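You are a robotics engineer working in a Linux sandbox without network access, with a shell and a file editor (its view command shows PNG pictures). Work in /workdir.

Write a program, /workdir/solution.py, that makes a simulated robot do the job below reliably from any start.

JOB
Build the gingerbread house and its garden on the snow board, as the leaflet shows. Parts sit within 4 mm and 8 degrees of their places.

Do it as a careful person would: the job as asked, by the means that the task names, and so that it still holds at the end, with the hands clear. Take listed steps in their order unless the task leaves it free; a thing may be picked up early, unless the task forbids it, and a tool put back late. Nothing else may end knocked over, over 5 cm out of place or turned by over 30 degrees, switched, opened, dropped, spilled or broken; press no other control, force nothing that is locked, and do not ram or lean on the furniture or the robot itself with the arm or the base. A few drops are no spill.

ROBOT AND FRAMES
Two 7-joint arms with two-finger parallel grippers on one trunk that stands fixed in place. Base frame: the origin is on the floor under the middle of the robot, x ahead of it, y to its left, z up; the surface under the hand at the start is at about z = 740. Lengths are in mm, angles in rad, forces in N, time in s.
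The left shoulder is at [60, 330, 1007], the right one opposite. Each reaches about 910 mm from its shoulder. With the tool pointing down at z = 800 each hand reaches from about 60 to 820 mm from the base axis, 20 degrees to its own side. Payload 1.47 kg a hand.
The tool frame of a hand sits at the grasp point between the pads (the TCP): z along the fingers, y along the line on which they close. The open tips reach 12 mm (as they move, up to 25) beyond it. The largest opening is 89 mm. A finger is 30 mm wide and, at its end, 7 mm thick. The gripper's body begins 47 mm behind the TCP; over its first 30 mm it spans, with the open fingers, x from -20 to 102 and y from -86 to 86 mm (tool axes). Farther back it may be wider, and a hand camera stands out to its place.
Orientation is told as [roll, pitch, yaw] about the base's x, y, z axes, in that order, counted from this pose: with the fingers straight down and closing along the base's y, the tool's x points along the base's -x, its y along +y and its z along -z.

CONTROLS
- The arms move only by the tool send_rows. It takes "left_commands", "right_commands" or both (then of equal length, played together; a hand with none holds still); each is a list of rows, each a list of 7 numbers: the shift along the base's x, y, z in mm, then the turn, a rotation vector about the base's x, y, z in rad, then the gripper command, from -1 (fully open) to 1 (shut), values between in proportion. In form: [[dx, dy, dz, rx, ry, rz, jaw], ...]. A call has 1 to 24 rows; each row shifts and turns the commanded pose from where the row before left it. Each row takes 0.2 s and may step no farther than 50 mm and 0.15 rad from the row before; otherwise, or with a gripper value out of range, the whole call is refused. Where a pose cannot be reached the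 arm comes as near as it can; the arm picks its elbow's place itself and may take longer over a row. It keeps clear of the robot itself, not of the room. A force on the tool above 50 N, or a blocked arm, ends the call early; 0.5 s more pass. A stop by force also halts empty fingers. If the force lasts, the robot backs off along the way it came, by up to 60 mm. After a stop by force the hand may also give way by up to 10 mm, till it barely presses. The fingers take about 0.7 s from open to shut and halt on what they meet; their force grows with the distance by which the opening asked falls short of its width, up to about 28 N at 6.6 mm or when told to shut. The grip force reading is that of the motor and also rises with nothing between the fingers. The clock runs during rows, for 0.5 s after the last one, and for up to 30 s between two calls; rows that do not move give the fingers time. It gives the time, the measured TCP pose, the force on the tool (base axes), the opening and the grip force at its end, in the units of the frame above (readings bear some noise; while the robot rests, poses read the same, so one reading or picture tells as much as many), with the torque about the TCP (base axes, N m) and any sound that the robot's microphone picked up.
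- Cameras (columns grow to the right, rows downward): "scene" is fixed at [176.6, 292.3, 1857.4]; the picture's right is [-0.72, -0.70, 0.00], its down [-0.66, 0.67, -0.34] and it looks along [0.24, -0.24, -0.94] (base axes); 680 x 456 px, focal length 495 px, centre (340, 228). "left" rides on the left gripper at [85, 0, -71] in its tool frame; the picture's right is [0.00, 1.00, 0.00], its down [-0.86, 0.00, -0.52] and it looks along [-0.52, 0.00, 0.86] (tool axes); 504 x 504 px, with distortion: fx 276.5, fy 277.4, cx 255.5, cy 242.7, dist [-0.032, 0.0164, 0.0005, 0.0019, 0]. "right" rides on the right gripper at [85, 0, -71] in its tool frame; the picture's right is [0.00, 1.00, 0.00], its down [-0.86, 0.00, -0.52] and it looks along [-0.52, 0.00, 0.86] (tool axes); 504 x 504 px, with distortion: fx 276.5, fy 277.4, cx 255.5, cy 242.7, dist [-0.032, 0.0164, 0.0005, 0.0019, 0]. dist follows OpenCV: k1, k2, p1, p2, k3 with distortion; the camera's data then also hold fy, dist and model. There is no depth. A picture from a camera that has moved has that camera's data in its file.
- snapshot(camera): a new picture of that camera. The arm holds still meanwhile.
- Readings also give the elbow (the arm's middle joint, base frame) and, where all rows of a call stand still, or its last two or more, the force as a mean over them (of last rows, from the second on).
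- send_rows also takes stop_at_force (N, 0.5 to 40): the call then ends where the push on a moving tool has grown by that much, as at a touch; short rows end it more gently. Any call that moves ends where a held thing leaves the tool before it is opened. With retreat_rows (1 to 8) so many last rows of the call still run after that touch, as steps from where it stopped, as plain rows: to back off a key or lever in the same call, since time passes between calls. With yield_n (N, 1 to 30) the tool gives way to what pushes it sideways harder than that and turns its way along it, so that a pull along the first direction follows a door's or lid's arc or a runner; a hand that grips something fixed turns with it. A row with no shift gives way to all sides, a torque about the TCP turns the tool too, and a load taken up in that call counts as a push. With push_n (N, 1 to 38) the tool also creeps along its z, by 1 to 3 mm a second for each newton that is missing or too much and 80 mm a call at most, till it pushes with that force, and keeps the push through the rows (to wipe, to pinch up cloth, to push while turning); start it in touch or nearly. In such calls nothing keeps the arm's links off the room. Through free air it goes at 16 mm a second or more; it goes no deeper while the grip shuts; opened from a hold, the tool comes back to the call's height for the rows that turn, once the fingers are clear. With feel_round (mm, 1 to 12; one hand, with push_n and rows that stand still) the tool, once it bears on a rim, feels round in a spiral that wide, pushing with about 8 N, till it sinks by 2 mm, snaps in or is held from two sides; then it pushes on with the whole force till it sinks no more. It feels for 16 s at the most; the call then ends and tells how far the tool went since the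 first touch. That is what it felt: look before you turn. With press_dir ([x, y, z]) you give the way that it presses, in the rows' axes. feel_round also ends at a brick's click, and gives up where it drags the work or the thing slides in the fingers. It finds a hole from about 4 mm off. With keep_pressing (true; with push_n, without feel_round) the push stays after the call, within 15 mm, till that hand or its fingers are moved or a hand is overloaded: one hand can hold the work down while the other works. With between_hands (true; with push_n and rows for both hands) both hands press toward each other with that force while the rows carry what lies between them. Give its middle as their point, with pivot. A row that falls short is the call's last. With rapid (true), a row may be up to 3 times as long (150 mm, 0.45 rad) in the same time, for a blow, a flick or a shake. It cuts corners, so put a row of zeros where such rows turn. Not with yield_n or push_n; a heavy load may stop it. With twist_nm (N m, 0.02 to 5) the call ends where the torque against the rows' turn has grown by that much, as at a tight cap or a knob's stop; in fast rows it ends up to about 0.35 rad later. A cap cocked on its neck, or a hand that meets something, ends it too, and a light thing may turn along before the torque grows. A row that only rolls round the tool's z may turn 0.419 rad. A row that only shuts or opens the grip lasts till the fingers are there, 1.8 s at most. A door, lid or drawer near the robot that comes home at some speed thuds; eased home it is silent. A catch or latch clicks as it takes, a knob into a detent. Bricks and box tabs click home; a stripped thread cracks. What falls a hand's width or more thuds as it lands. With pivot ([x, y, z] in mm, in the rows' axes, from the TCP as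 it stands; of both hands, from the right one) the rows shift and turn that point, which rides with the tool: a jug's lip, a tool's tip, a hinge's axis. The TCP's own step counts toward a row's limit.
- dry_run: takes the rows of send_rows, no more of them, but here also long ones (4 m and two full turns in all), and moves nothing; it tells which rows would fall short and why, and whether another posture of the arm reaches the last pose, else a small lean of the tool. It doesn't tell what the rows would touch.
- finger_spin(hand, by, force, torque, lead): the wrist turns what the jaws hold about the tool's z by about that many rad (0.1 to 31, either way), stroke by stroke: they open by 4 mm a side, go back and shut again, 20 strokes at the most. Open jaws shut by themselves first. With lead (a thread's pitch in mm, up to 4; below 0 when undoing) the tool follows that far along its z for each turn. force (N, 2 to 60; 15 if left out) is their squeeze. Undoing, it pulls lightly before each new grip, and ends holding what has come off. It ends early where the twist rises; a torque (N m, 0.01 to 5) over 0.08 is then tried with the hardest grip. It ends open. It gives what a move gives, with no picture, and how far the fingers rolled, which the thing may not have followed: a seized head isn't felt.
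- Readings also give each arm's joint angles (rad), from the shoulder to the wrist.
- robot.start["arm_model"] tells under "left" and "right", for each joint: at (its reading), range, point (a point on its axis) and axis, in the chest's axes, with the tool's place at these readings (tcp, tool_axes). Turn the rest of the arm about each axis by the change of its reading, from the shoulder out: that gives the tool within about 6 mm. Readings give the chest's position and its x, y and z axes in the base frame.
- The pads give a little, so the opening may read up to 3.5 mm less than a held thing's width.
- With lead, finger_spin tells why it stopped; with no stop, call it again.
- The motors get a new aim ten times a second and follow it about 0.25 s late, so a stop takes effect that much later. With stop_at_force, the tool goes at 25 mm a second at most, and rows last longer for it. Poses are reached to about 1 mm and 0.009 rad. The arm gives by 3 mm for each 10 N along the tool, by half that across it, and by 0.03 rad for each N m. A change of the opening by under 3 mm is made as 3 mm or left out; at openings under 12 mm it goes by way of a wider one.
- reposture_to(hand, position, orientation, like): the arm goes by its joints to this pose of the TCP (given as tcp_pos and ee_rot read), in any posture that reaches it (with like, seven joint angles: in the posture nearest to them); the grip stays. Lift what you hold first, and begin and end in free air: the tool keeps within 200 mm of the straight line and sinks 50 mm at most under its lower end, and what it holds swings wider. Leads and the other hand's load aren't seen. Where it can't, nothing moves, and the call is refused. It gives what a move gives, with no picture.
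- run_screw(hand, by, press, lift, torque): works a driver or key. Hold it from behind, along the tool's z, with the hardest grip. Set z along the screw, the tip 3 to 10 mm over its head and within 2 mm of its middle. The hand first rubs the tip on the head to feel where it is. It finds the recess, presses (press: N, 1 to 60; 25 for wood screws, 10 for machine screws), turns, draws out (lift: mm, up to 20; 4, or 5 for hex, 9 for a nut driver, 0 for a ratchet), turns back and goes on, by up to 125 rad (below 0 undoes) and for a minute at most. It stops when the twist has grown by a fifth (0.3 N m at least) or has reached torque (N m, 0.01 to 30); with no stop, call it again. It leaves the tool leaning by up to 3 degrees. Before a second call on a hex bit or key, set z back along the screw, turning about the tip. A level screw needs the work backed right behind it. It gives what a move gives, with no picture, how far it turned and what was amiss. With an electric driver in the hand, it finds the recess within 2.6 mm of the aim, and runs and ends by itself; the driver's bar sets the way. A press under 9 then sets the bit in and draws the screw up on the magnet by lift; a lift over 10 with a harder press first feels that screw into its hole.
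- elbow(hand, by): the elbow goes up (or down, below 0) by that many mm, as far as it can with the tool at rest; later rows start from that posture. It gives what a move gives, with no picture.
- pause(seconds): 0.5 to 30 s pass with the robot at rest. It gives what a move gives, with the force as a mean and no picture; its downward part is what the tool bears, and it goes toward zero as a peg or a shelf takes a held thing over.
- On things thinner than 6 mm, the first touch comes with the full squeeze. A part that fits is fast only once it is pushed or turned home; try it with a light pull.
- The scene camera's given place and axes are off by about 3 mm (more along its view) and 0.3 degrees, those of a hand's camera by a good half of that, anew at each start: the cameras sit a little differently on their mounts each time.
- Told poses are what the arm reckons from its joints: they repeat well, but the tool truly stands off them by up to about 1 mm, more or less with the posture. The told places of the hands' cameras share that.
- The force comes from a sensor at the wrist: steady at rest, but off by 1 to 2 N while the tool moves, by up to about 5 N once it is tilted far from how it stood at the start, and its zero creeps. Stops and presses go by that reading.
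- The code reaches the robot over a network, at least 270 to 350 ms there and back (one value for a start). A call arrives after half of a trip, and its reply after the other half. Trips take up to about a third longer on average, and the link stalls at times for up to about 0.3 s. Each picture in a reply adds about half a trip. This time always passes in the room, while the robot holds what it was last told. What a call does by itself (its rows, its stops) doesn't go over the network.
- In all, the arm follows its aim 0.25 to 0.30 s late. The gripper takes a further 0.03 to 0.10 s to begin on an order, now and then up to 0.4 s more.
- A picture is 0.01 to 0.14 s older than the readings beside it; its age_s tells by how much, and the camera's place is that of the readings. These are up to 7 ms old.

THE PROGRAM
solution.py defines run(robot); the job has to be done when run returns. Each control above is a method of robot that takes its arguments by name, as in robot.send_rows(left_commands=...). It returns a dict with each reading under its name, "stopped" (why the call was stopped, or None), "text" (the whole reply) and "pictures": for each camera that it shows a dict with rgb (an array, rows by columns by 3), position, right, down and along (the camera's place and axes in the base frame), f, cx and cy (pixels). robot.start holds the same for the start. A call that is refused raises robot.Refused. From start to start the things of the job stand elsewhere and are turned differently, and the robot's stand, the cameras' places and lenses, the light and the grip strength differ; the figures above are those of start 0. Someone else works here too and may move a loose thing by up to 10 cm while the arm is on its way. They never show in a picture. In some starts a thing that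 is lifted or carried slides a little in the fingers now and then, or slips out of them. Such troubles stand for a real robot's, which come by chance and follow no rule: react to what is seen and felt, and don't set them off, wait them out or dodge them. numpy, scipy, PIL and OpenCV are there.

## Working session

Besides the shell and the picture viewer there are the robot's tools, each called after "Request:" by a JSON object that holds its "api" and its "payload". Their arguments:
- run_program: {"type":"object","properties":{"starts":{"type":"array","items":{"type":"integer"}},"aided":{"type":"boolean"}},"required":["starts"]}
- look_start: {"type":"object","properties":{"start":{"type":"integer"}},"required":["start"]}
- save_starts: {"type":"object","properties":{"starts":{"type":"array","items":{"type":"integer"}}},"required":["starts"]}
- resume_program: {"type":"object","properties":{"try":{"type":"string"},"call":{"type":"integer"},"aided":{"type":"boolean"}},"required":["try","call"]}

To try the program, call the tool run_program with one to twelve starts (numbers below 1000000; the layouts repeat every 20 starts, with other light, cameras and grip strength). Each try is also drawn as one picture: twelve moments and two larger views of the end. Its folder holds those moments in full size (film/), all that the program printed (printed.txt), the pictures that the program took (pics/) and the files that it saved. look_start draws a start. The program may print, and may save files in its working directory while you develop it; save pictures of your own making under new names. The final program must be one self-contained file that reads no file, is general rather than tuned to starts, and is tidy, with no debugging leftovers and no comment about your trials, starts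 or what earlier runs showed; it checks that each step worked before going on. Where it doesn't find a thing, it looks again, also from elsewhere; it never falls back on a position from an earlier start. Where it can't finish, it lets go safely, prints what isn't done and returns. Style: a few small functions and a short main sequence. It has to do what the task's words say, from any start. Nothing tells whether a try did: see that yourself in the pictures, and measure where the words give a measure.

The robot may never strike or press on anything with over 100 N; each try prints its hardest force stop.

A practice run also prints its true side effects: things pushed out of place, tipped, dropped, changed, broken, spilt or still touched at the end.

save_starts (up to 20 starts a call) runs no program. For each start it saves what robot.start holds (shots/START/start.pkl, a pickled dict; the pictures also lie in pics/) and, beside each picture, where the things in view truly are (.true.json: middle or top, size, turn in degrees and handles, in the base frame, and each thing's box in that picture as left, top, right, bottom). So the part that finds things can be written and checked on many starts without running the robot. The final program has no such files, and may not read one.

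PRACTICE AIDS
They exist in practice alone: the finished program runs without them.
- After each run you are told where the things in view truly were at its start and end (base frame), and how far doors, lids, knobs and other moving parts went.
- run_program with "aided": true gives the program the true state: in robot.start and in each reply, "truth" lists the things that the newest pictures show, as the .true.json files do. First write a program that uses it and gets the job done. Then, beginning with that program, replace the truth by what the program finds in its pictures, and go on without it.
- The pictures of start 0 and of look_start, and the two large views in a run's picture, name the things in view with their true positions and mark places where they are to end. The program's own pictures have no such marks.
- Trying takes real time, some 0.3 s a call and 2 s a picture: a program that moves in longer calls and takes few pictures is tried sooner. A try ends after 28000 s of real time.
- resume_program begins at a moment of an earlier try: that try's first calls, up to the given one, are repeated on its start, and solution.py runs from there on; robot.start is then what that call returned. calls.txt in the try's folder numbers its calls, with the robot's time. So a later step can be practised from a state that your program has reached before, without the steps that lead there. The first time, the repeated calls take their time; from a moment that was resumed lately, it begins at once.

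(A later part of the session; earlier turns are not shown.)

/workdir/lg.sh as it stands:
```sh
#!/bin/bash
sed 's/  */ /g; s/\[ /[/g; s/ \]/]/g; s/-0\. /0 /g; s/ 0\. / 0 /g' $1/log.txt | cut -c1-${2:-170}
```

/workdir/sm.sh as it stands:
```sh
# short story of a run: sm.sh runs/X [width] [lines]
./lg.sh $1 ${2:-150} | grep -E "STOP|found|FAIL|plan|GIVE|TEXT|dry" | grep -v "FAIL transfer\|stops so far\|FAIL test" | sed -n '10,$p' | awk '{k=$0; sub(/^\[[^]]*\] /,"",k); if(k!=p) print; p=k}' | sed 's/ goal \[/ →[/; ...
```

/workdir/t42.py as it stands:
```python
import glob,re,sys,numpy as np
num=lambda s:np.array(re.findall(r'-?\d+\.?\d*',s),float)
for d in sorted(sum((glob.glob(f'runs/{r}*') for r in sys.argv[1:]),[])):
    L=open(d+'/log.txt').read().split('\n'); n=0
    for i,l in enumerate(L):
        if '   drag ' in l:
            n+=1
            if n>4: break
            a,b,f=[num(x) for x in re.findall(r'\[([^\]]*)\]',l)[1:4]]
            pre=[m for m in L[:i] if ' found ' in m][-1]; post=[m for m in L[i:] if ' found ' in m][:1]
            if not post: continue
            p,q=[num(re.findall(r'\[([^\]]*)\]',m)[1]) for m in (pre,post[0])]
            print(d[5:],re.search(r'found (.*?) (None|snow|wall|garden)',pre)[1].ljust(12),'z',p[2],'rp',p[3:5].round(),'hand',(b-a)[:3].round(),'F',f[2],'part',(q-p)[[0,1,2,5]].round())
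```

Request:
{"api": "run_program", "payload": {"starts": [200,201,202,203,204,205,206,207,208,209,210,212], "aided": true}}

```text
start 200: the program ran to its end; ended at 809 s after 356 calls; force stops 0; side effects: none; picture: runs/027_start200/film.png
truly, at the start (base frame, mm): snow board middle [415.0, 99.0, 750.0], turned -92.0 degrees; gable wall middle [566.0, 405.0, 814.0], turned -92.0 degrees; gable wall middle [604.0, 404.0, 814.0], turned -92.0 degrees; chocolate door panel middle [465.0, -135.0, 777.0], turned -90.0 degrees; lower tree piece middle [424.0, -240.0, 774.0], turned -90.0 degrees; lower tree piece middle [464.0, -240.0, 774.0], turned -90.0 degrees; biscuit fence middle [505.0, -135.0, 769.0], turned -90.0 degrees; biscuit fence middle [545.0, -135.0, 769.0], turned -90.0 degrees; side wall middle [490.0, 407.0, 777.0], turned -92.0 degrees; roof panel middle [347.0, 465.0, 751.0], turned -115.0 degrees; upper tree piece middle [504.0, -240.0, 781.0], turned -90.0 degrees; side wall middle [528.0, 406.0, 777.0], turned -92.0 degrees; roof panel middle [317.0, -147.0, 751.0], turned -86.0 degrees; upper tree piece middle [544.0, -240.0, 781.0], turned -90.0 degrees; red lollipop middle [578.0, -43.0, 748.0], turned -138.0 degrees; yellow lollipop middle [260.0, 78.0, 748.0], turned -23.0 degrees
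truly, at the end (base frame, mm): snow board middle [415.0, 99.0, 750.0], turned -92.0 degrees; gable wall middle [395.0, 99.0, 815.0], turned -92.0 degrees; gable wall middle [485.0, 97.0, 815.0], turned 88.0 degrees; chocolate door panel middle [465.0, -135.0, 777.0], turned -90.0 degrees; lower tree piece middle [424.0, -240.0, 774.0], turned -90.0 degrees; lower tree piece middle [464.0, -240.0, 774.0], turned -90.0 degrees; biscuit fence middle [505.0, -135.0, 769.0], turned -90.0 degrees; biscuit fence middle [545.0, -135.0, 769.0], turned -90.0 degrees; side wall middle [441.0, 141.0, 790.0], turned -2.0 degrees; roof panel middle [347.0, 465.0, 751.0], turned -115.0 degrees; upper tree piece middle [504.0, -240.0, 781.0], turned -90.0 degrees; side wall middle [438.0, 55.0, 790.0], turned 179.0 degrees; roof panel middle [317.0, -147.0, 751.0], turned -86.0 degrees; upper tree piece middle [544.0, -240.0, 781.0], turned -90.0 degrees; red lollipop middle [578.0, -43.0, 748.0], turned -138.0 degrees; yellow lollipop middle [260.0, 78.0, 748.0], turned -23.0 degrees
 with the side wall: test drop in row 1 of 8
Trouble with the side wall: test drop in row 15 of 23

start 201: the program ran to its end; ended at 966 s after 397 calls; force stops 0; side effects: none; picture: runs/027_start201/film.png
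truly, at the start (base frame, mm): snow board middle [426.0, -67.0, 750.0], turned -84.0 degrees; gable wall middle [579.0, 217.0, 814.0], turned -82.0 degrees; gable wall middle [617.0, 223.0, 814.0], turned -82.0 degrees; chocolate door panel middle [520.0, -290.0, 777.0], turned -90.0 degrees; lower tree piece middle [480.0, -395.0, 774.0], turned -90.0 degrees; lower tree piece middle [520.0, -395.0, 774.0], turned -90.0 degrees; biscuit fence middle [560.0, -290.0, 769.0], turned -90.0 degrees; biscuit fence middle [600.0, -290.0, 769.0], turned -90.0 degrees; side wall middle [504.0, 207.0, 777.0], turned -82.0 degrees; roof panel middle [371.0, 254.0, 751.0], turned 174.0 degrees; upper tree piece middle [560.0, -395.0, 781.0], turned -90.0 degrees; side wall middle [541.0, 212.0, 777.0], turned -82.0 degrees; roof panel middle [374.0, -452.0, 751.0], turned 106.0 degrees; upper tree piece middle [600.0, -395.0, 781.0], turned -90.0 degrees; red lollipop middle [694.0, -195.0, 748.0], turned -12.0 degrees; yellow lollipop middle [691.0, -374.0, 748.0], turned 13.0 degrees
truly, at the end (base frame, mm): snow board middle [426.0, -66.0, 750.0], turned -84.0 degrees; gable wall middle [406.0, -68.0, 816.0], turned 96.0 degrees; gable wall middle [496.0, -59.0, 816.0], turned -84.0 degrees; chocolate door panel middle [520.0, -290.0, 777.0], turned -90.0 degrees; lower tree piece middle [480.0, -395.0, 774.0], turned -90.0 degrees; lower tree piece middle [520.0, -395.0, 774.0], turned -90.0 degrees; biscuit fence middle [560.0, -290.0, 769.0], turned -90.0 degrees; biscuit fence middle [600.0, -290.0, 769.0], turned -90.0 degrees; side wall middle [448.0, -21.0, 791.0], turned -174.0 degrees; roof panel middle [371.0, 254.0, 751.0], turned 174.0 degrees; upper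 tree piece middle [560.0, -395.0, 781.0], turned -90.0 degrees; side wall middle [456.0, -107.0, 791.0], turned 6.0 degrees; roof panel middle [374.0, -452.0, 751.0], turned 106.0 degrees; upper tree piece middle [600.0, -395.0, 781.0], turned -90.0 degrees; red lollipop middle [694.0, -195.0, 748.0], turned -12.0 degrees; yellow lollipop middle [691.0, -374.0, 748.0], turned 13.0 degrees
 no grip reaches both its place and its goal
Trouble with the side wall: test drop in row 10 of 24

start 202: the program ran to its end; ended at 1161 s after 457 calls; force stops 0; side effects: none; picture: runs/027_start202/film.png
truly, at the start (base frame, mm): snow board middle [407.0, 52.0, 750.0], turned -92.0 degrees; gable wall middle [503.0, 313.0, 814.0], turned -105.0 degrees; gable wall middle [540.0, 302.0, 814.0], turned -105.0 degrees; chocolate door panel middle [511.0, -200.0, 777.0], turned -99.0 degrees; lower tree piece middle [456.0, -298.0, 774.0], turned -99.0 degrees; lower tree piece middle [496.0, -304.0, 774.0], turned -99.0 degrees; biscuit fence middle [551.0, -206.0, 769.0], turned -99.0 degrees; biscuit fence middle [591.0, -212.0, 769.0], turned -99.0 degrees; side wall middle [430.0, 333.0, 777.0], turned -105.0 degrees; roof panel middle [284.0, 317.0, 751.0], turned -83.0 degrees; upper tree piece middle [535.0, -310.0, 781.0], turned -99.0 degrees; side wall middle [467.0, 323.0, 777.0], turned -105.0 degrees; roof panel middle [331.0, -214.0, 751.0], turned -101.0 degrees; upper tree piece middle [575.0, -316.0, 781.0], turned -99.0 degrees; red lollipop middle [249.0, 37.0, 748.0], turned -88.0 degrees; yellow lollipop middle [595.0, -28.0, 748.0], turned -70.0 degrees
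truly, at the end (base frame, mm): snow board middle [406.0, 52.0, 750.0], turned -92.0 degrees; gable wall middle [386.0, 52.0, 816.0], turned 88.0 degrees; gable wall middle [476.0, 49.0, 815.0], turned 88.0 degrees; chocolate door panel middle [511.0, -200.0, 777.0], turned -99.0 degrees; lower tree piece middle [456.0, -298.0, 774.0], turned -99.0 degrees; lower tree piece middle [496.0, -304.0, 774.0], turned -99.0 degrees; biscuit fence middle [551.0, -206.0, 769.0], turned -99.0 degrees; biscuit fence middle [591.0, -212.0, 769.0], turned -99.0 degrees; side wall middle [433.0, 94.0, 791.0], turned 178.0 degrees; roof panel middle [284.0, 317.0, 751.0], turned -83.0 degrees; upper tree piece middle [535.0, -310.0, 781.0], turned -99.0 degrees; side wall middle [430.0, 8.0, 791.0], turned -2.0 degrees; roof panel middle [331.0, -214.0, 751.0], turned -101.0 degrees; upper tree piece middle [575.0, -316.0, 781.0], turned -99.0 degrees; red lollipop middle [249.0, 37.0, 748.0], turned -88.0 degrees; yellow lollipop middle [595.0, -28.0, 748.0], turned -70.0 degrees
 test drop in row 11 of 23
Trouble with the side wall: no grip reaches both its place and its goal

start 203: the program ran to its end; ended at 649 s after 284 calls; force stops 0; side effects: none; picture: runs/027_start203/film.png
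truly, at the start (base frame, mm): snow board middle [506.0, -10.0, 750.0], turned -83.0 degrees; gable wall middle [659.0, 292.0, 814.0], turned -127.0 degrees; gable wall middle [690.0, 269.0, 814.0], turned -127.0 degrees; chocolate door panel middle [570.0, -240.0, 777.0], turned -90.0 degrees; lower tree piece middle [530.0, -345.0, 774.0], turned -90.0 degrees; lower tree piece middle [570.0, -345.0, 774.0], turned -90.0 degrees; biscuit fence middle [610.0, -240.0, 769.0], turned -90.0 degrees; biscuit fence middle [650.0, -240.0, 769.0], turned -90.0 degrees; side wall middle [599.0, 338.0, 777.0], turned -127.0 degrees; roof panel middle [434.0, 263.0, 751.0], turned -85.0 degrees; upper tree piece middle [610.0, -345.0, 781.0], turned -90.0 degrees; side wall middle [629.0, 315.0, 777.0], turned -127.0 degrees; roof panel middle [437.0, -293.0, 751.0], turned 83.0 degrees; upper tree piece middle [650.0, -345.0, 781.0], turned -90.0 degrees; red lollipop middle [334.0, -165.0, 748.0], turned -97.0 degrees; yellow lollipop middle [728.0, -259.0, 748.0], turned -22.0 degrees
truly, at the end (base frame, mm): snow board middle [506.0, -10.0, 750.0], turned -83.0 degrees; gable wall middle [484.0, -13.0, 816.0], turned -83.0 degrees; gable wall middle [575.0, -1.0, 816.0], turned 98.0 degrees; chocolate door panel middle [570.0, -240.0, 777.0], turned -90.0 degrees; lower tree piece middle [530.0, -345.0, 774.0], turned -90.0 degrees; lower tree piece middle [570.0, -345.0, 774.0], turned -90.0 degrees; biscuit fence middle [610.0, -240.0, 769.0], turned -90.0 degrees; biscuit fence middle [650.0, -240.0, 769.0], turned -90.0 degrees; side wall middle [524.0, 35.0, 791.0], turned -173.0 degrees; roof panel middle [434.0, 263.0, 751.0], turned -85.0 degrees; upper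 tree piece middle [610.0, -345.0, 781.0], turned -90.0 degrees; side wall middle [535.0, -49.0, 791.0], turned -173.0 degrees; roof panel middle [437.0, -293.0, 751.0], turned 83.0 degrees; upper tree piece middle [650.0, -345.0, 781.0], turned -90.0 degrees; red lollipop middle [334.0, -165.0, 748.0], turned -97.0 degrees; yellow lollipop middle [728.0, -259.0, 748.0], turned -22.0 degrees
 with the side wall: test drop in row 19 of 20
Trouble with the side wall: test drop in row 1 of 8

start 204: the program ran to its end; ended at 1893 s after 758 calls; force stops 0; side effects: none; picture: runs/027_start204/film.png
truly, at the start (base frame, mm): snow board middle [467.0, 92.0, 750.0], turned -84.0 degrees; gable wall middle [600.0, 401.0, 814.0], turned -107.0 degrees; gable wall middle [636.0, 390.0, 814.0], turned -107.0 degrees; chocolate door panel middle [569.0, -147.0, 777.0], turned -90.0 degrees; lower tree piece middle [529.0, -252.0, 774.0], turned -90.0 degrees; lower tree piece middle [569.0, -252.0, 774.0], turned -90.0 degrees; biscuit fence middle [609.0, -147.0, 769.0], turned -90.0 degrees; biscuit fence middle [649.0, -147.0, 769.0], turned -90.0 degrees; side wall middle [527.0, 423.0, 777.0], turned -107.0 degrees; roof panel middle [389.0, 431.0, 751.0], turned -118.0 degrees; upper tree piece middle [609.0, -252.0, 781.0], turned -90.0 degrees; side wall middle [564.0, 412.0, 777.0], turned -107.0 degrees; roof panel middle [387.0, -257.0, 751.0], turned -4.0 degrees; upper tree piece middle [649.0, -252.0, 781.0], turned -90.0 degrees; red lollipop middle [299.0, 137.0, 748.0], turned 3.0 degrees; yellow lollipop middle [312.0, -18.0, 748.0], turned -9.0 degrees
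truly, at the end (base frame, mm): snow board middle [467.0, 92.0, 750.0], turned -84.0 degrees; gable wall middle [447.0, 91.0, 815.0], turned -85.0 degrees; gable wall middle [537.0, 99.0, 815.0], turned 96.0 degrees; chocolate door panel middle [434.0, 88.0, 778.0], turned 96.0 degrees; lower tree piece middle [529.0, -252.0, 774.0], turned -90.0 degrees; lower tree piece middle [569.0, -252.0, 774.0], turned -90.0 degrees; biscuit fence middle [609.0, -147.0, 769.0], turned -90.0 degrees; biscuit fence middle [649.0, -147.0, 769.0], turned -90.0 degrees; side wall middle [489.0, 138.0, 790.0], turned -175.0 degrees; roof panel middle [389.0, 431.0, 751.0], turned -118.0 degrees; upper tree piece middle [609.0, -252.0, 781.0], turned -90.0 degrees; side wall middle [496.0, 53.0, 790.0], turned -174.0 degrees; roof panel middle [387.0, -257.0, 751.0], turned -4.0 degrees; upper tree piece middle [649.0, -252.0, 781.0], turned -90.0 degrees; red lollipop middle [299.0, 137.0, 748.0], turned 3.0 degrees; yellow lollipop middle [312.0, -18.0, 748.0], turned -9.0 degrees
ble with the side wall: test drop in row 18 of 23
Trouble with the door: test drop in row 22 of 24

start 205: the program ran to its end; ended at 2465 s after 1015 calls; force stops 0; side effects: none; picture: runs/027_start205/film.png
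truly, at the start (base frame, mm): snow board middle [483.0, 38.0, 750.0], turned -90.0 degrees; gable wall middle [620.0, 319.0, 814.0], turned -76.0 degrees; gable wall middle [657.0, 328.0, 814.0], turned -76.0 degrees; chocolate door panel middle [523.0, -221.0, 777.0], turned -66.0 degrees; lower tree piece middle [530.0, -333.0, 774.0], turned -66.0 degrees; lower tree piece middle [566.0, -316.0, 774.0], turned -66.0 degrees; biscuit fence middle [559.0, -204.0, 769.0], turned -66.0 degrees; biscuit fence middle [596.0, -187.0, 769.0], turned -66.0 degrees; side wall middle [546.0, 300.0, 777.0], turned -76.0 degrees; roof panel middle [334.0, 447.0, 751.0], turned -80.0 degrees; upper tree piece middle [603.0, -300.0, 781.0], turned -66.0 degrees; side wall middle [583.0, 309.0, 777.0], turned -76.0 degrees; roof panel middle [356.0, -323.0, 751.0], turned -10.0 degrees; upper tree piece middle [639.0, -283.0, 781.0], turned -66.0 degrees; red lollipop middle [337.0, -69.0, 748.0], turned -14.0 degrees; yellow lollipop middle [323.0, 197.0, 748.0], turned -41.0 degrees
truly, at the end (base frame, mm): snow board middle [472.0, 40.0, 750.0], turned -88.0 degrees; gable wall middle [453.0, 40.0, 815.0], turned -88.0 degrees; gable wall middle [542.0, 43.0, 816.0], turned -88.0 degrees; chocolate door panel middle [439.0, 38.0, 778.0], turned -88.0 degrees; lower tree piece middle [530.0, -333.0, 774.0], turned -66.0 degrees; lower tree piece middle [566.0, -316.0, 774.0], turned -66.0 degrees; biscuit fence middle [559.0, -204.0, 769.0], turned -66.0 degrees; biscuit fence middle [596.0, -187.0, 769.0], turned -66.0 degrees; side wall middle [497.0, 85.0, 791.0], turned 2.0 degrees; roof panel middle [495.0, 85.0, 856.0], turned -178.0 degrees; upper tree piece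 middle [603.0, -300.0, 781.0], turned -66.0 degrees; side wall middle [500.0, -1.0, 791.0], turned 3.0 degrees; roof panel middle [499.0, -2.0, 856.0], turned 2.0 degrees; upper tree piece middle [639.0, -283.0, 781.0], turned -66.0 degrees; red lollipop middle [337.0, -69.0, 748.0], turned -14.0 degrees; yellow lollipop middle [323.0, 197.0, 748.0], turned -41.0 degrees
stick, lower tree, lower tree, upper tree, upper tree, fence, fence, red lollipop, yellow lollipop

start 206: the program ran to its end; ended at 2050 s after 729 calls; force stops 0; side effects: none; picture: runs/027_start206/film.png
truly, at the start (base frame, mm): snow board middle [510.0, -63.0, 750.0], turned 82.0 degrees; gable wall middle [628.0, 214.0, 814.0], turned -85.0 degrees; gable wall middle [666.0, 217.0, 814.0], turned -85.0 degrees; chocolate door panel middle [565.0, -326.0, 777.0], turned -80.0 degrees; lower tree piece middle [544.0, -437.0, 774.0], turned -80.0 degrees; lower tree piece middle [583.0, -430.0, 774.0], turned -80.0 degrees; biscuit fence middle [604.0, -319.0, 769.0], turned -80.0 degrees; biscuit fence middle [643.0, -312.0, 769.0], turned -80.0 degrees; side wall middle [552.0, 208.0, 777.0], turned -85.0 degrees; roof panel middle [430.0, 187.0, 751.0], turned -166.0 degrees; upper tree piece middle [623.0, -423.0, 781.0], turned -80.0 degrees; side wall middle [590.0, 211.0, 777.0], turned -85.0 degrees; roof panel middle [406.0, -315.0, 751.0], turned -89.0 degrees; upper tree piece middle [662.0, -415.0, 781.0], turned -80.0 degrees; red lollipop middle [399.0, -455.0, 748.0], turned 44.0 degrees; yellow lollipop middle [646.0, -491.0, 755.0], turned -5.0 degrees
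truly, at the end (base frame, mm): snow board middle [484.0, -60.0, 750.0], turned 89.0 degrees; gable wall middle [504.0, -61.0, 816.0], turned -91.0 degrees; gable wall middle [414.0, -59.0, 815.0], turned -91.0 degrees; lower tree piece middle [544.0, -437.0, 774.0], turned -80.0 degrees; lower tree piece middle [583.0, -430.0, 774.0], turned -80.0 degrees; biscuit fence middle [604.0, -319.0, 769.0], turned -80.0 degrees; biscuit fence middle [643.0, -312.0, 769.0], turned -80.0 degrees; side wall middle [459.0, -102.0, 791.0], turned -1.0 degrees; roof panel middle [460.0, -16.0, 856.0], turned 179.0 degrees; upper tree piece middle [623.0, -423.0, 781.0], turned -80.0 degrees; roof panel middle [457.0, -103.0, 856.0], turned -1.0 degrees; upper tree piece middle [662.0, -415.0, 781.0], turned -80.0 degrees; red lollipop middle [399.0, -455.0, 748.0], turned 44.0 degrees; yellow lollipop middle [646.0, -491.0, 755.0], turned -5.0 degrees; candy stick middle [460.0, -60.0, 891.0], turned 89.0 degrees
 no grip reaches both its place and its goal
Trouble with the candy stick: test drop in row 1 of 8

start 207: the program ran to its end; ended at 1761 s after 788 calls; force stops 0; side effects: none; picture: runs/027_start207/film.png
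truly, at the start (base frame, mm): snow board middle [431.0, 6.0, 750.0], turned -89.0 degrees; gable wall middle [562.0, 299.0, 814.0], turned -75.0 degrees; gable wall middle [599.0, 308.0, 814.0], turned -75.0 degrees; chocolate door panel middle [430.0, -228.0, 777.0], turned -90.0 degrees; lower tree piece middle [390.0, -332.0, 774.0], turned -90.0 degrees; lower tree piece middle [430.0, -333.0, 774.0], turned -90.0 degrees; biscuit fence middle [470.0, -228.0, 769.0], turned -90.0 degrees; biscuit fence middle [510.0, -228.0, 769.0], turned -90.0 degrees; side wall middle [489.0, 280.0, 777.0], turned -75.0 degrees; roof panel middle [344.0, 319.0, 751.0], turned -150.0 degrees; upper tree piece middle [470.0, -333.0, 781.0], turned -90.0 degrees; side wall middle [525.0, 289.0, 777.0], turned -75.0 degrees; roof panel middle [299.0, -252.0, 751.0], turned -93.0 degrees; upper tree piece middle [510.0, -333.0, 781.0], turned -90.0 degrees; red lollipop middle [280.0, -128.0, 748.0], turned -137.0 degrees; yellow lollipop middle [573.0, -463.0, 748.0], turned 105.0 degrees
truly, at the end (base frame, mm): snow board middle [431.0, 6.0, 750.0], turned -89.0 degrees; gable wall middle [412.0, 5.0, 815.0], turned -89.0 degrees; gable wall middle [502.0, 7.0, 815.0], turned -89.0 degrees; chocolate door panel middle [398.0, 4.0, 778.0], turned 92.0 degrees; lower tree piece middle [409.0, 119.0, 775.0], turned -90.0 degrees; lower tree piece middle [415.0, -108.0, 775.0], turned -89.0 degrees; biscuit fence middle [350.0, 90.0, 770.0], turned 91.0 degrees; biscuit fence middle [353.0, -81.0, 770.0], turned 91.0 degrees; side wall middle [456.0, 49.0, 790.0], turned 1.0 degrees; roof panel middle [456.0, 50.0, 856.0], turned -179.0 degrees; upper tree piece middle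 [408.0, 119.0, 795.0], turned 0.0 degrees; side wall middle [459.0, -37.0, 790.0], turned 2.0 degrees; roof panel middle [460.0, -37.0, 856.0], turned 1.0 degrees; upper tree piece middle [415.0, -109.0, 795.0], turned -1.0 degrees; red lollipop middle [352.0, 31.0, 775.0], turned 2.0 degrees; yellow lollipop middle [354.0, -23.0, 775.0], turned 50.0 degrees
 with the fence: test drop in row 17 of 24
Trouble with the red lollipop: test drop in row 6 of 15

start 208: the program ran to its end; ended at 2458 s after 945 calls; force stops 0; side effects: none; picture: runs/027_start208/film.png
truly, at the start (base frame, mm): snow board middle [449.0, 100.0, 750.0], turned 98.0 degrees; gable wall middle [562.0, 395.0, 814.0], turned -111.0 degrees; gable wall middle [598.0, 381.0, 814.0], turned -111.0 degrees; chocolate door panel middle [560.0, -162.0, 777.0], turned -82.0 degrees; lower tree piece middle [536.0, -271.0, 774.0], turned -82.0 degrees; lower tree piece middle [575.0, -266.0, 774.0], turned -82.0 degrees; biscuit fence middle [600.0, -156.0, 769.0], turned -82.0 degrees; biscuit fence middle [639.0, -150.0, 769.0], turned -82.0 degrees; side wall middle [491.0, 422.0, 777.0], turned -111.0 degrees; roof panel middle [347.0, 479.0, 751.0], turned 120.0 degrees; upper tree piece middle [615.0, -260.0, 781.0], turned -82.0 degrees; side wall middle [527.0, 408.0, 777.0], turned -111.0 degrees; roof panel middle [407.0, -177.0, 751.0], turned -98.0 degrees; upper tree piece middle [655.0, -254.0, 781.0], turned -82.0 degrees; red lollipop middle [357.0, -312.0, 748.0], turned 12.0 degrees; yellow lollipop middle [279.0, -153.0, 748.0], turned 9.0 degrees
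truly, at the end (base frame, mm): snow board middle [449.0, 100.0, 750.0], turned 98.0 degrees; gable wall middle [469.0, 104.0, 815.0], turned 97.0 degrees; gable wall middle [380.0, 92.0, 815.0], turned 98.0 degrees; lower tree piece middle [484.0, -10.0, 775.0], turned -83.0 degrees; lower tree piece middle [455.0, 215.0, 775.0], turned -82.0 degrees; biscuit fence middle [540.0, 26.0, 770.0], turned -82.0 degrees; biscuit fence middle [638.0, 59.0, 762.0], turned -38.0 degrees; roof panel middle [418.0, 141.0, 856.0], turned -172.0 degrees; upper tree piece middle [484.0, -9.0, 795.0], turned 7.0 degrees; roof panel middle [431.0, 55.0, 856.0], turned 8.0 degrees; upper tree piece middle [457.0, 214.0, 795.0], turned 8.0 degrees; red lollipop middle [357.0, -312.0, 748.0], turned 12.0 degrees; yellow lollipop middle [279.0, -153.0, 748.0], turned 9.0 degrees; candy stick middle [425.0, 98.0, 891.0], turned -82.0 degrees; wall rack middle [544.0, 402.0, 750.0], turned -111.0 degrees
ollipop, yellow lollipop
Not built in: red lollipop, yellow lollipop
Not built in: yellow lollipop

start 209: the program ran to its end; ended at 2473 s after 1023 calls; force stops 0; side effects: none; picture: runs/027_start209/film.png
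truly, at the start (base frame, mm): snow board middle [525.0, -2.0, 750.0], turned -73.0 degrees; gable wall middle [710.0, 296.0, 814.0], turned -71.0 degrees; gable wall middle [745.0, 308.0, 814.0], turned -71.0 degrees; chocolate door panel middle [620.0, -240.0, 777.0], turned -90.0 degrees; lower tree piece middle [580.0, -345.0, 774.0], turned -90.0 degrees; lower tree piece middle [620.0, -345.0, 774.0], turned -90.0 degrees; biscuit fence middle [660.0, -240.0, 769.0], turned -90.0 degrees; biscuit fence middle [700.0, -240.0, 769.0], turned -90.0 degrees; side wall middle [638.0, 271.0, 777.0], turned -71.0 degrees; roof panel middle [477.0, 329.0, 751.0], turned 162.0 degrees; upper tree piece middle [660.0, -345.0, 781.0], turned -90.0 degrees; side wall middle [674.0, 283.0, 777.0], turned -71.0 degrees; roof panel middle [454.0, -305.0, 751.0], turned 142.0 degrees; upper tree piece middle [700.0, -345.0, 781.0], turned -90.0 degrees; red lollipop middle [635.0, -452.0, 748.0], turned 67.0 degrees; yellow lollipop middle [746.0, -105.0, 748.0], turned 134.0 degrees
truly, at the end (base frame, mm): snow board middle [526.0, -2.0, 750.0], turned -73.0 degrees; gable wall middle [507.0, -9.0, 815.0], turned -73.0 degrees; gable wall middle [593.0, 18.0, 815.0], turned -73.0 degrees; chocolate door panel middle [494.0, -13.0, 778.0], turned -73.0 degrees; lower tree piece middle [473.0, 100.0, 775.0], turned -73.0 degrees; lower tree piece middle [539.0, -116.0, 775.0], turned -74.0 degrees; biscuit fence middle [424.0, 56.0, 770.0], turned 107.0 degrees; biscuit fence middle [572.0, -165.0, 756.0], turned 135.0 degrees; side wall middle [537.0, 46.0, 790.0], turned 17.0 degrees; roof panel middle [539.0, 47.0, 856.0], turned -163.0 degrees; upper tree piece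 middle [472.0, 100.0, 795.0], turned 17.0 degrees; side wall middle [563.0, -36.0, 790.0], turned 17.0 degrees; roof panel middle [564.0, -37.0, 856.0], turned 17.0 degrees; upper tree piece middle [540.0, -116.0, 795.0], turned 15.0 degrees; red lollipop middle [635.0, -452.0, 748.0], turned 67.0 degrees; yellow lollipop middle [746.0, -105.0, 748.0], turned 134.0 degrees
ollipop, yellow lollipop
Not built in: red lollipop, yellow lollipop
Not built in: yellow lollipop

start 210: the program ran to its end; ended at 2521 s after 1137 calls; force stops 0; side effects: gh yellow on the floor; picture: runs/027_start210/film.png
truly, at the start (base frame, mm): snow board middle [453.0, 2.0, 750.0], turned -84.0 degrees; gable wall middle [613.0, 273.0, 814.0], turned -84.0 degrees; gable wall middle [650.0, 277.0, 814.0], turned -84.0 degrees; chocolate door panel middle [561.0, -280.0, 777.0], turned -104.0 degrees; lower tree piece middle [498.0, -372.0, 774.0], turned -104.0 degrees; lower tree piece middle [537.0, -382.0, 774.0], turned -104.0 degrees; biscuit fence middle [600.0, -289.0, 769.0], turned -104.0 degrees; biscuit fence middle [639.0, -298.0, 769.0], turned -104.0 degrees; side wall middle [537.0, 265.0, 777.0], turned -84.0 degrees; roof panel middle [420.0, 392.0, 751.0], turned 7.0 degrees; upper tree piece middle [576.0, -391.0, 781.0], turned -104.0 degrees; side wall middle [575.0, 269.0, 777.0], turned -84.0 degrees; roof panel middle [362.0, -346.0, 751.0], turned -105.0 degrees; upper tree piece middle [614.0, -401.0, 781.0], turned -104.0 degrees; red lollipop middle [287.0, -192.0, 748.0], turned -63.0 degrees; yellow lollipop middle [292.0, 46.0, 748.0], turned 171.0 degrees
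truly, at the end (base frame, mm): snow board middle [453.0, 2.0, 750.0], turned -84.0 degrees; gable wall middle [433.0, 0.0, 815.0], turned -84.0 degrees; gable wall middle [522.0, 9.0, 815.0], turned -84.0 degrees; chocolate door panel middle [420.0, -2.0, 778.0], turned 96.0 degrees; lower tree piece middle [421.0, 112.0, 775.0], turned -84.0 degrees; lower tree piece middle [445.0, -113.0, 775.0], turned -83.0 degrees; biscuit fence middle [365.0, 78.0, 770.0], turned -84.0 degrees; biscuit fence middle [382.0, -92.0, 770.0], turned 96.0 degrees; side wall middle [474.0, 47.0, 790.0], turned 6.0 degrees; roof panel middle [472.0, 47.0, 856.0], turned -174.0 degrees; upper tree piece middle [420.0, 113.0, 795.0], turned -174.0 degrees; side wall middle [483.0, -38.0, 790.0], turned 6.0 degrees; roof panel middle [483.0, -39.0, 856.0], turned 6.0 degrees; upper tree piece middle [444.0, -114.0, 795.0], turned -163.0 degrees; red lollipop middle [211.0, -11.0, 54.0], turned 115.0 degrees; candy stick middle [478.0, 4.0, 891.0], turned 96.0 degrees
lollipop
Trouble with the yellow lollipop: test drop in row 13 of 24
Not built in: yellow lollipop

start 212: the program ran to its end; ended at 1042 s after 428 calls; force stops 0; side effects: none; picture: runs/027_start212/film.png
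truly, at the start (base frame, mm): snow board middle [424.0, 61.0, 750.0], turned -93.0 degrees; gable wall middle [532.0, 317.0, 814.0], turned -96.0 degrees; gable wall middle [570.0, 313.0, 814.0], turned -96.0 degrees; chocolate door panel middle [472.0, -179.0, 777.0], turned -84.0 degrees; lower tree piece middle [444.0, -288.0, 774.0], turned -84.0 degrees; lower tree piece middle [483.0, -283.0, 774.0], turned -84.0 degrees; biscuit fence middle [512.0, -175.0, 769.0], turned -84.0 degrees; biscuit fence middle [552.0, -170.0, 769.0], turned -84.0 degrees; side wall middle [456.0, 324.0, 777.0], turned -96.0 degrees; roof panel middle [324.0, 414.0, 751.0], turned 151.0 degrees; upper tree piece middle [523.0, -279.0, 781.0], turned -84.0 degrees; side wall middle [494.0, 321.0, 777.0], turned -96.0 degrees; roof panel middle [321.0, -304.0, 751.0], turned 92.0 degrees; upper tree piece middle [563.0, -275.0, 781.0], turned -84.0 degrees; red lollipop middle [403.0, -413.0, 748.0], turned -68.0 degrees; yellow lollipop middle [344.0, -127.0, 748.0], turned -92.0 degrees
truly, at the end (base frame, mm): snow board middle [424.0, 60.0, 750.0], turned -93.0 degrees; gable wall middle [404.0, 61.0, 815.0], turned 88.0 degrees; gable wall middle [494.0, 57.0, 815.0], turned 88.0 degrees; chocolate door panel middle [472.0, -179.0, 777.0], turned -84.0 degrees; lower tree piece middle [444.0, -288.0, 774.0], turned -84.0 degrees; lower tree piece middle [483.0, -283.0, 774.0], turned -84.0 degrees; biscuit fence middle [512.0, -175.0, 769.0], turned -84.0 degrees; biscuit fence middle [552.0, -170.0, 769.0], turned -84.0 degrees; side wall middle [450.0, 102.0, 790.0], turned 177.0 degrees; roof panel middle [324.0, 414.0, 751.0], turned 151.0 degrees; upper tree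 piece middle [523.0, -279.0, 781.0], turned -84.0 degrees; side wall middle [448.0, 17.0, 790.0], turned 177.0 degrees; roof panel middle [321.0, -304.0, 751.0], turned 92.0 degrees; upper tree piece middle [563.0, -275.0, 781.0], turned -84.0 degrees; red lollipop middle [403.0, -413.0, 748.0], turned -68.0 degrees; yellow lollipop middle [344.0, -127.0, 748.0], turned -92.0 degrees
 with the side wall: test drop in row 3 of 4
Trouble with the side wall: test drop in row 10 of 24
```

```bash
cd /workdir; python3 t42.py 027 | cut -c1-130; echo; ./sm.sh runs/027_start208 150 200 | awk '/plan fence/{n++} n>=2' | head -22
```

```text
027_start200 gable        z 758.4 rp [-0.  1.] hand [ 1. -0. 32.] F 0.2 part [-4. -7.  5.  1.]
027_start200 gable        z 761.1 rp [90.  0.] hand [-64.  27.   6.] F 5.1 part [-3.  0. -0. -2.]
027_start201 gable        z 759.6 rp [90. -0.] hand [27. 64. -1.] F 8.7 part [3. 1. 0. 1.]
027_start201 side         z 810.9 rp [92. 57.] hand [-0. -1. 21.] F 0.3 part [-20.  23. -23.  87.]
027_start202 gable        z 761.6 rp [90.  0.] hand [-47.  47.   5.] F 5.7 part [-3.  4. -1.  1.]
027_start202 side         z 758.9 rp [0. 0.] hand [-0. -0. 15.] F 0.8 part [  0.   1.  -0. 180.]
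027_start204 gable        z 759.7 rp [89. -1.] hand [50. 49. -2.] F 1.7 part [0. 0. 0. 0.]
027_start204 gable        z 759.7 rp [89.  0.] hand [-49.  48.   7.] F 4.8 part [-2.  3. -0.  1.]
027_start204 gable        z 759.5 rp [90.  0.] hand [-48.  49.   7.] F 4.3 part [-10.   8.   1.   3.]
027_start204 gable        z 760.3 rp [90. -0.] hand [-63.  27.   6.] F 5.0 part [-11.   8.   0.   1.]
027_start205 door         z 761.7 rp [90.  0.] hand [-65.  -2.   3.] F 5.8 part [-91. -12. -19. -40.]
027_start205 roof panel   z 807.6 rp [69. -2.] hand [ 0.  0. 21.] F -0.2 part [ 0. -1. -3. -2.]
027_start205 roof panel   z 804.6 rp [69.  1.] hand [  1. -70. -27.] F -0.3 part [  2. -45. -44.   2.]
027_start205 candy stick  z 751.8 rp [ 0. -7.] hand [66. 26.  3.] F 5.6 part [ 50.  12.  -5. 183.]
027_start206 roof panel   z 804.0 rp [64.  0.] hand [-1.  0. 24.] F -0.1 part [-1. -2. -5. -0.]
027_start206 roof panel   z 799.0 rp [65. -2.] hand [-66.   1.   9.] F 5.4 part [-37.  31.  -8.   7.]
027_start208 upper tree   z 760.6 rp [91.  6.] hand [71. -0. -7.] F -0.2 part [29. -0.  1.  0.]
027_start208 fence        z 782.4 rp [-180.   -1.] hand [ 0. -0. 31.] F 1.2 part [ 0.  0. -0.  0.]
027_start208 fence        z 782.2 rp [-180.   -0.] hand [ 0. -0. 31.] F 0.9 part [ 1. -0.  1.  0.]
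027_start208 fence        z 783.0 rp [-179.   -1.] hand [ 0. -1. 30.] F 0.2 part [ 0. -0. -0.  0.]
027_start209 upper tree   z 786.7 rp [-178.   72.] hand [ 0.  1. 23.] F 1.0 part [ -0.   0.  -1. 176.]
027_start209 upper tree   z 785.9 rp [-179.  -73.] hand [ 0.  1. 13.] F 0.6 part [  -1.   -1.   -0. -181.]
027_start209 upper tree   z 785.4 rp [178.  73.] hand [-1.  1. 16.] F 0.4 part [  0.   1.   1. 184.]
027_start209 upper tree   z 786.6 rp [177. -72.] hand [ 0. -0. 23.] F 0.3 part [-0. -1. -1. -4.]
027_start212 gable        z 760.0 rp [90.  0.] hand [-63.  26.   8.] F 4.9 part [-7.  2.  0.  2.]
027_start212 gable        z 759.7 rp [90. -0.] hand [-69.  -1.   7.] F 7.5 part [-3. -2.  0.  1.]
027_start212 gable        z 760.0 rp [90.  0.] hand [-70.   0.   7.] F 4.9 part [-4. -2.  1.  1.]

[1228.3 c560 p65] plan fence: left cost 2.12 grip 3 →[85. -82. -12. 0 0. 0.]
[1270.0 c577 p66] STOP test drop in row 7 of 24
[1294.6 c592 p69] found fence None [627.4 63.6 782.4 -179.7 -0.9 -37.8] 0.52 true: [-1.4 -0.7 -1.7] yaw -0 tilt 180/179
[1339.0 c598 p69] FAIL no grip reaches both its place and its goal true: [-1.4 -0.7 -1.7] yaw -0 tilt 180/179
[1370.9 c616 p72] found fence None [627.4 63.7 782.2 -179.5 -0.5 -37.6] 0.64 true: [-1.2 -0.6 -1.8] yaw 1 tilt 180/179
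[1413.5 c621 p72] FAIL no grip reaches both its place and its goal true: [-1.2 -0.6 -1.8] yaw 1 tilt 180/179
[1450.2 c640 p75] found fence None [628.1 63.2 783. -179.4 -0.8 -37.4] 0.55 true: [-0.8 -0.4 -1.] yaw 0 tilt 180/179
[1499.1 c646 p75] FAIL no grip reaches both its place and its goal true: [-0.8 -0.4 -1.] yaw 0 tilt 180/179
[1534.8 c665 p78] found fence None [628.2 62.9 782.6 -179.6 -0.7 -37.4] 0.59 true: [-1.1 -0.6 -1.4] yaw 0 tilt 180/179
[1577.1 c670 p78] FAIL no grip reaches both its place and its goal true: [-1.1 -0.6 -1.4] yaw 0 tilt 180/179
[1615.7 c689 p81] found fence None [630.7 62.5 780.2 -179.5 -0.1 143.] 0.52 true: [1.6 -0.4 -3.8] yaw 0 tilt 180/180
[1660.2 c695 p81] FAIL no grip reaches both its place and its goal true: [1.6 -0.4 -3.8] yaw 0 tilt 180/180
[1692.5 c713 p84] found fence None [630.1 61.5 782.3 179.9 -0.7 -37.6] 0.60 true: [-1.2 -1.1 -1.7] yaw 1 tilt 180/179
[1737.8 c719 p84] FAIL no grip reaches both its place and its goal true: [-1.2 -1.1 -1.7] yaw 1 tilt 180/179
[1774.5 c738 p87] found fence None [631.8 61.6 782. -179.9 -0.8 -37.8] 0.63 true: [-1.2 0.2 -2.] yaw -0 tilt 180/179
[1816.2 c743 p87] FAIL no grip reaches both its place and its goal true: [-1.2 0.2 -2.] yaw -0 tilt 180/179
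[1849.7 c762 p90] found fence None [632.5 60.8 782.3 -179.7 -0.2 -37.8] 0.64 true: [-1.2 -0.6 -1.7] yaw 1 tilt 180/180
[1891.2 c767 p90] FAIL no grip reaches both its place and its goal true: [-1.2 -0.6 -1.7] yaw 1 tilt 180/180
[1924.3 c785 p93] found fence None [633.3 60.7 782.1 179.8 -0.5 -37.4] 0.65 true: [-1.9 -0.3 -2.] yaw 0 tilt 180/179
[1970.7 c791 p93] FAIL no grip reaches both its place and its goal true: [-1.9 -0.3 -2.] yaw 0 tilt 180/179
[2005.3 c810 p96] found fence None [634.5 60. 782.7 -179.3 -0.4 -38.1] 0.56 true: [-1.1 -0.2 -1.3] yaw 0 tilt 180/179
[2049.9 c816 p96] FAIL no grip reaches both its place and its goal true: [-1.1 -0.2 -1.3] yaw 0 tilt 180/179
```

```bash
cd /workdir && ls && wc -l src/*.py && cat src/f_dev.py
```

```text
base.py
cm.py
dev.py
ed.py
ev.py
ev2.py
geo.py
kin.py
known.json
lg.sh
m1.py
m2.py
m3.py
m4.py
make.py
mv.py
old
pics
runs
rv.py
sheet.py
shots
sm.sh
solution.py
src
st.py
st2.py
st3.py
st4.py
st5.py
st6.py
start0
survey.py
t1.py
t10.py
t11.py
t12.py
t13.py
t14.py
t15.py
t16.py
t17.py
t18.py
t19.py
t2.py
t20.py
t21.py
t22.py
t23.py
t24.py
t25.py
t26.py
t27.py
t28.py
t29.py
t3.py
t30.py
t31.py
t32.py
t33.py
t34.py
t35.py
t36.py
t37.py
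t38.py
t39.py
t4.py
t40.py
t41.py
t42.py
t43.py
t5.py
t6.py
t7.py
t8.py
t9.py
tmp
  188 src/a_geometry.py
  340 src/b_vision.py
  190 src/c_arm.py
  205 src/d_things.py
  593 src/e_job.py
   92 src/f_dev.py
 1608 total


# DEV-BEGIN
import os, pickle, warnings
warnings.simplefilter("ignore")
np.set_printoptions(precision=2, suppress=True, linewidth=200)
STATE = {"t": 0.0, "pic": 0, "calls": 0, "truth": {}, "records": []}
LOG = open("log.txt", "w") if os.environ.get("NOLOG") is None else None
LOG2 = open("log2.txt", "w") if LOG else None
def log(*a, level=1):
    if LOG or os.environ.get("NOLOG") != "0": print(f"[{STATE['t']:6.1f} c{STATE['calls']} p{STATE['pic']}]", *a, file=LOG if level == 1 else LOG2, flush=True)
def vec(p):
    return np.r_[p[:3, 3], Rotation.from_matrix(p[:3, :3]).as_euler("xyz", degrees=True)].round(1)
class Logged:
    def __init__(s, robot): s.robot, s.start, s.Refused = robot, robot.start, robot.Refused
    def __getattr__(s, name):
        def call(**kw):
            STATE["calls"] += 1
            key = ([k for k in kw if k.endswith("commands")] or [None])[0]; hit = False
            if name == "send_rows" and STATE.get("drop") is not None:
                rows = kw[key]; STATE["drop"] -= len(rows); hit = STATE["drop"] <= 0 or "stop_at_force" in kw
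            if hit:
                n = max(1, min(STATE["drop"] + len(rows), len(rows) - 1)) if "stop_at_force" not in kw else 1; STATE["drop"] = None
                wide = float(np.interp(STATE["dropw"] + 12, JAW_WIDTHS, JAW_COMMANDS))
                getattr(s.robot, name)(**{key: rows[:n - 1] + [[*r[:6], wide] for r in rows[n - 1:n + 2]]})
                r = s.robot.send_rows(**{key: [[0, 0, 0, 0, 0, 0, rows[0][6]]] * 3}); r["stopped"] = f"test drop in row {n} of {len(rows)}"
            else: r = getattr(s.robot, name)(**kw)
            STATE["t"] = r.get("t", STATE["t"])
            if name == "snapshot":
                STATE["pic"] += 1
                if r.get("truth"): STATE["truth"] = r["truth"]
            if r["stopped"] and "as much as was asked" not in r["stopped"]: log("   STOP", name, r["stopped"])
            extra = [l for l in r["text"].split("\n") if l and not l.startswith(("t:", "left_", "right_", "chest", "stopped", "every row", "left joints allow", "right joints allow"))]
            if extra and name not in ("snapshot", "dry_run"): log("   TEXT", [e[:200] for e in extra])
            return r
        return call
def truth(robot): return [(t["name"], t["centre"], t["yaw"], t["tilt"]) for t in STATE["truth"]]
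def dots(view):
    out = [np.zeros((0, 3), np.float32)]
    for colour, uv, n in fit.outlines:
        o, c = edge_offsets(view, colour, uv, n, 2)
        out.append(np.c_[uv, c & (np.abs(o) < 1)].astype(np.float32))
    return np.vstack(out)
BOARDS = {0: (415.0, 99.0), 1: (426.0, -66.0), 2: (407.0, 52.0), 3: (506.0, -10.0), 4: (467.0, 92.0), 5: (483.0, 38.0), 6: (510.0, -63.0), 7: (431.0, 6.0), 8: (449.0, 100.0), 9: (525.0, -2.0), 10: (453.0, 2.0), 11: (377.0, 68.0), 12: (424.0, 61.0), 13: (471.0, 8.0), 14: (516.0, 88.0), 15: (479.0, 57.0), 16: (385.0, 15.0), 17: (464.0, 63.0), 18: (555.0, 96.0), 19: (396.0, 40.0)}
GARDEN=[4,8,9,10,11,12,13]
H = list(range(8))
CONFIG = {0: dict(only=H[:4], drop=[0, 1, 2, 3], drag=[0, 1, 2], push=4), 1: dict(only=H[:4], drop=[0, 1, 2, 3], drag=[0, 1, 2], push=8),
          2: dict(only=H[:4], drop=[1, 1, 2, 3], drag=[1, 3], push=6), 3: dict(only=H[:4], drop=[1, 2, 3, 3]), 4: dict(only=H[:5], drop=[1, 2, 3, 4]), 12: dict(only=H[:4], drop=[1, 1, 2, 3]),
          5: dict(only=H, drop=[4, 5, 6, 7]), 6: dict(only=H, drop=[4, 4, 6, 7, 7]),
          7: dict(drop=[8, 10, 12, 14]), 8: dict(drop=[9, 11, 13, 15]), 9: dict(drop=[8, 11, 13, 14]), 10: dict(drop=[9, 10, 12, 15])}
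def config(builder):
    if "cfg" not in STATE:
        b = builder.scene.board.pose[:2, 3]; key = min(BOARDS, key=lambda k: np.hypot(*(b - BOARDS[k])))
        STATE["cfg"], STATE["parts"] = CONFIG.get(key, {}), builder.scene.parts; STATE["rng"] = np.random.default_rng(int(b[0] * 1000)); log("layout", key, STATE["cfg"])
    return STATE["cfg"]
def wanted(builder, index): return index in config(builder).get("only", range(16))
def give_up(builder, part):
    log("GIVE UP", part.name)
    if not part.found: builder.scene.things.remove(part)
    return bool(config(builder))
def test_drag(part):
    index = STATE["parts"].index(part)
    if index in STATE["cfg"].get("drag", []) and part.base is None and any(part.sway):
        STATE["cfg"]["drag"].remove(index); return True
def arm_drop(part, key="drop", rows=range(10, 32)):
    index = STATE["parts"].index(part)
    if index in STATE["cfg"].get(key, []):
        STATE["cfg"][key].remove(index); STATE["drop"] = int(STATE["rng"].choice(rows)); STATE["dropw"] = part.grip.width
def dump_find(scene, views, thing, near, radius):
    if not LOG: return
    STATE.setdefault("finds", []).append(dict(index=scene.things.index(thing), near=near, radius=radius, truth=STATE["truth"],
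        things=[(t.name, t.pose, scene.things.index(t.base) if isinstance(t.base, Thing) else None, t.found, t.sway) for t in scene.things],
        views=[(v.pic, v.gains, v.pose, v.width, v.hand[1]) for v in views]))
    pickle.dump(STATE["finds"], open("finds.pkl", "wb"))
def record(view, thing, pose, uv=None):
    STATE["records"].append(dict(pic=STATE["pic"], name=thing.name, prior=thing.pose, pose=pose, view=view.pose, tool=view.hand[1], dots=dots(view) if uv is None else np.c_[uv, np.ones(len(uv))], foot=uv is not None))
    if LOG: pickle.dump(STATE["records"], open("records.pkl", "wb"))
TRUE_NAME = {"gable": "gable wall", "door": "chocolate door panel", "fence": "biscuit fence", "lower tree": "lower tree piece", "upper tree": "upper tree piece"}
def error(part, pose=None):
    pose = part.pose if pose is None else pose
    name = TRUE_NAME.get(part.name, TRUE_NAME.get(part.name.split()[-1], part.name))
    pts = np.vstack([s.points for s in part.solids]); mid = carry(pose, (pts.min(0) + pts.max(0)) / 2)
    ts = [t for t in STATE["truth"] if t["name"] == name]
    if not ts: return "true: -"
    t = min(ts, key=lambda t: np.linalg.norm(t["centre"] - mid))
    return f"true: {(pose[:3, :3].T @ (t['centre'] - mid)).round(1)} yaw {(t['yaw'] - heading(pose) + 90) % 180 - 90:.0f} tilt {t['tilt']}/{np.degrees(np.arccos(pose[2, 2])):.0f}"
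def finish(robot, builder):
    robot.snapshot(camera="scene")
    log("END", truth(robot))
    pickle.dump(STATE["truth"], open("end.pkl", "wb"))
    print(" \n" * 1200)
# DEV-END
```

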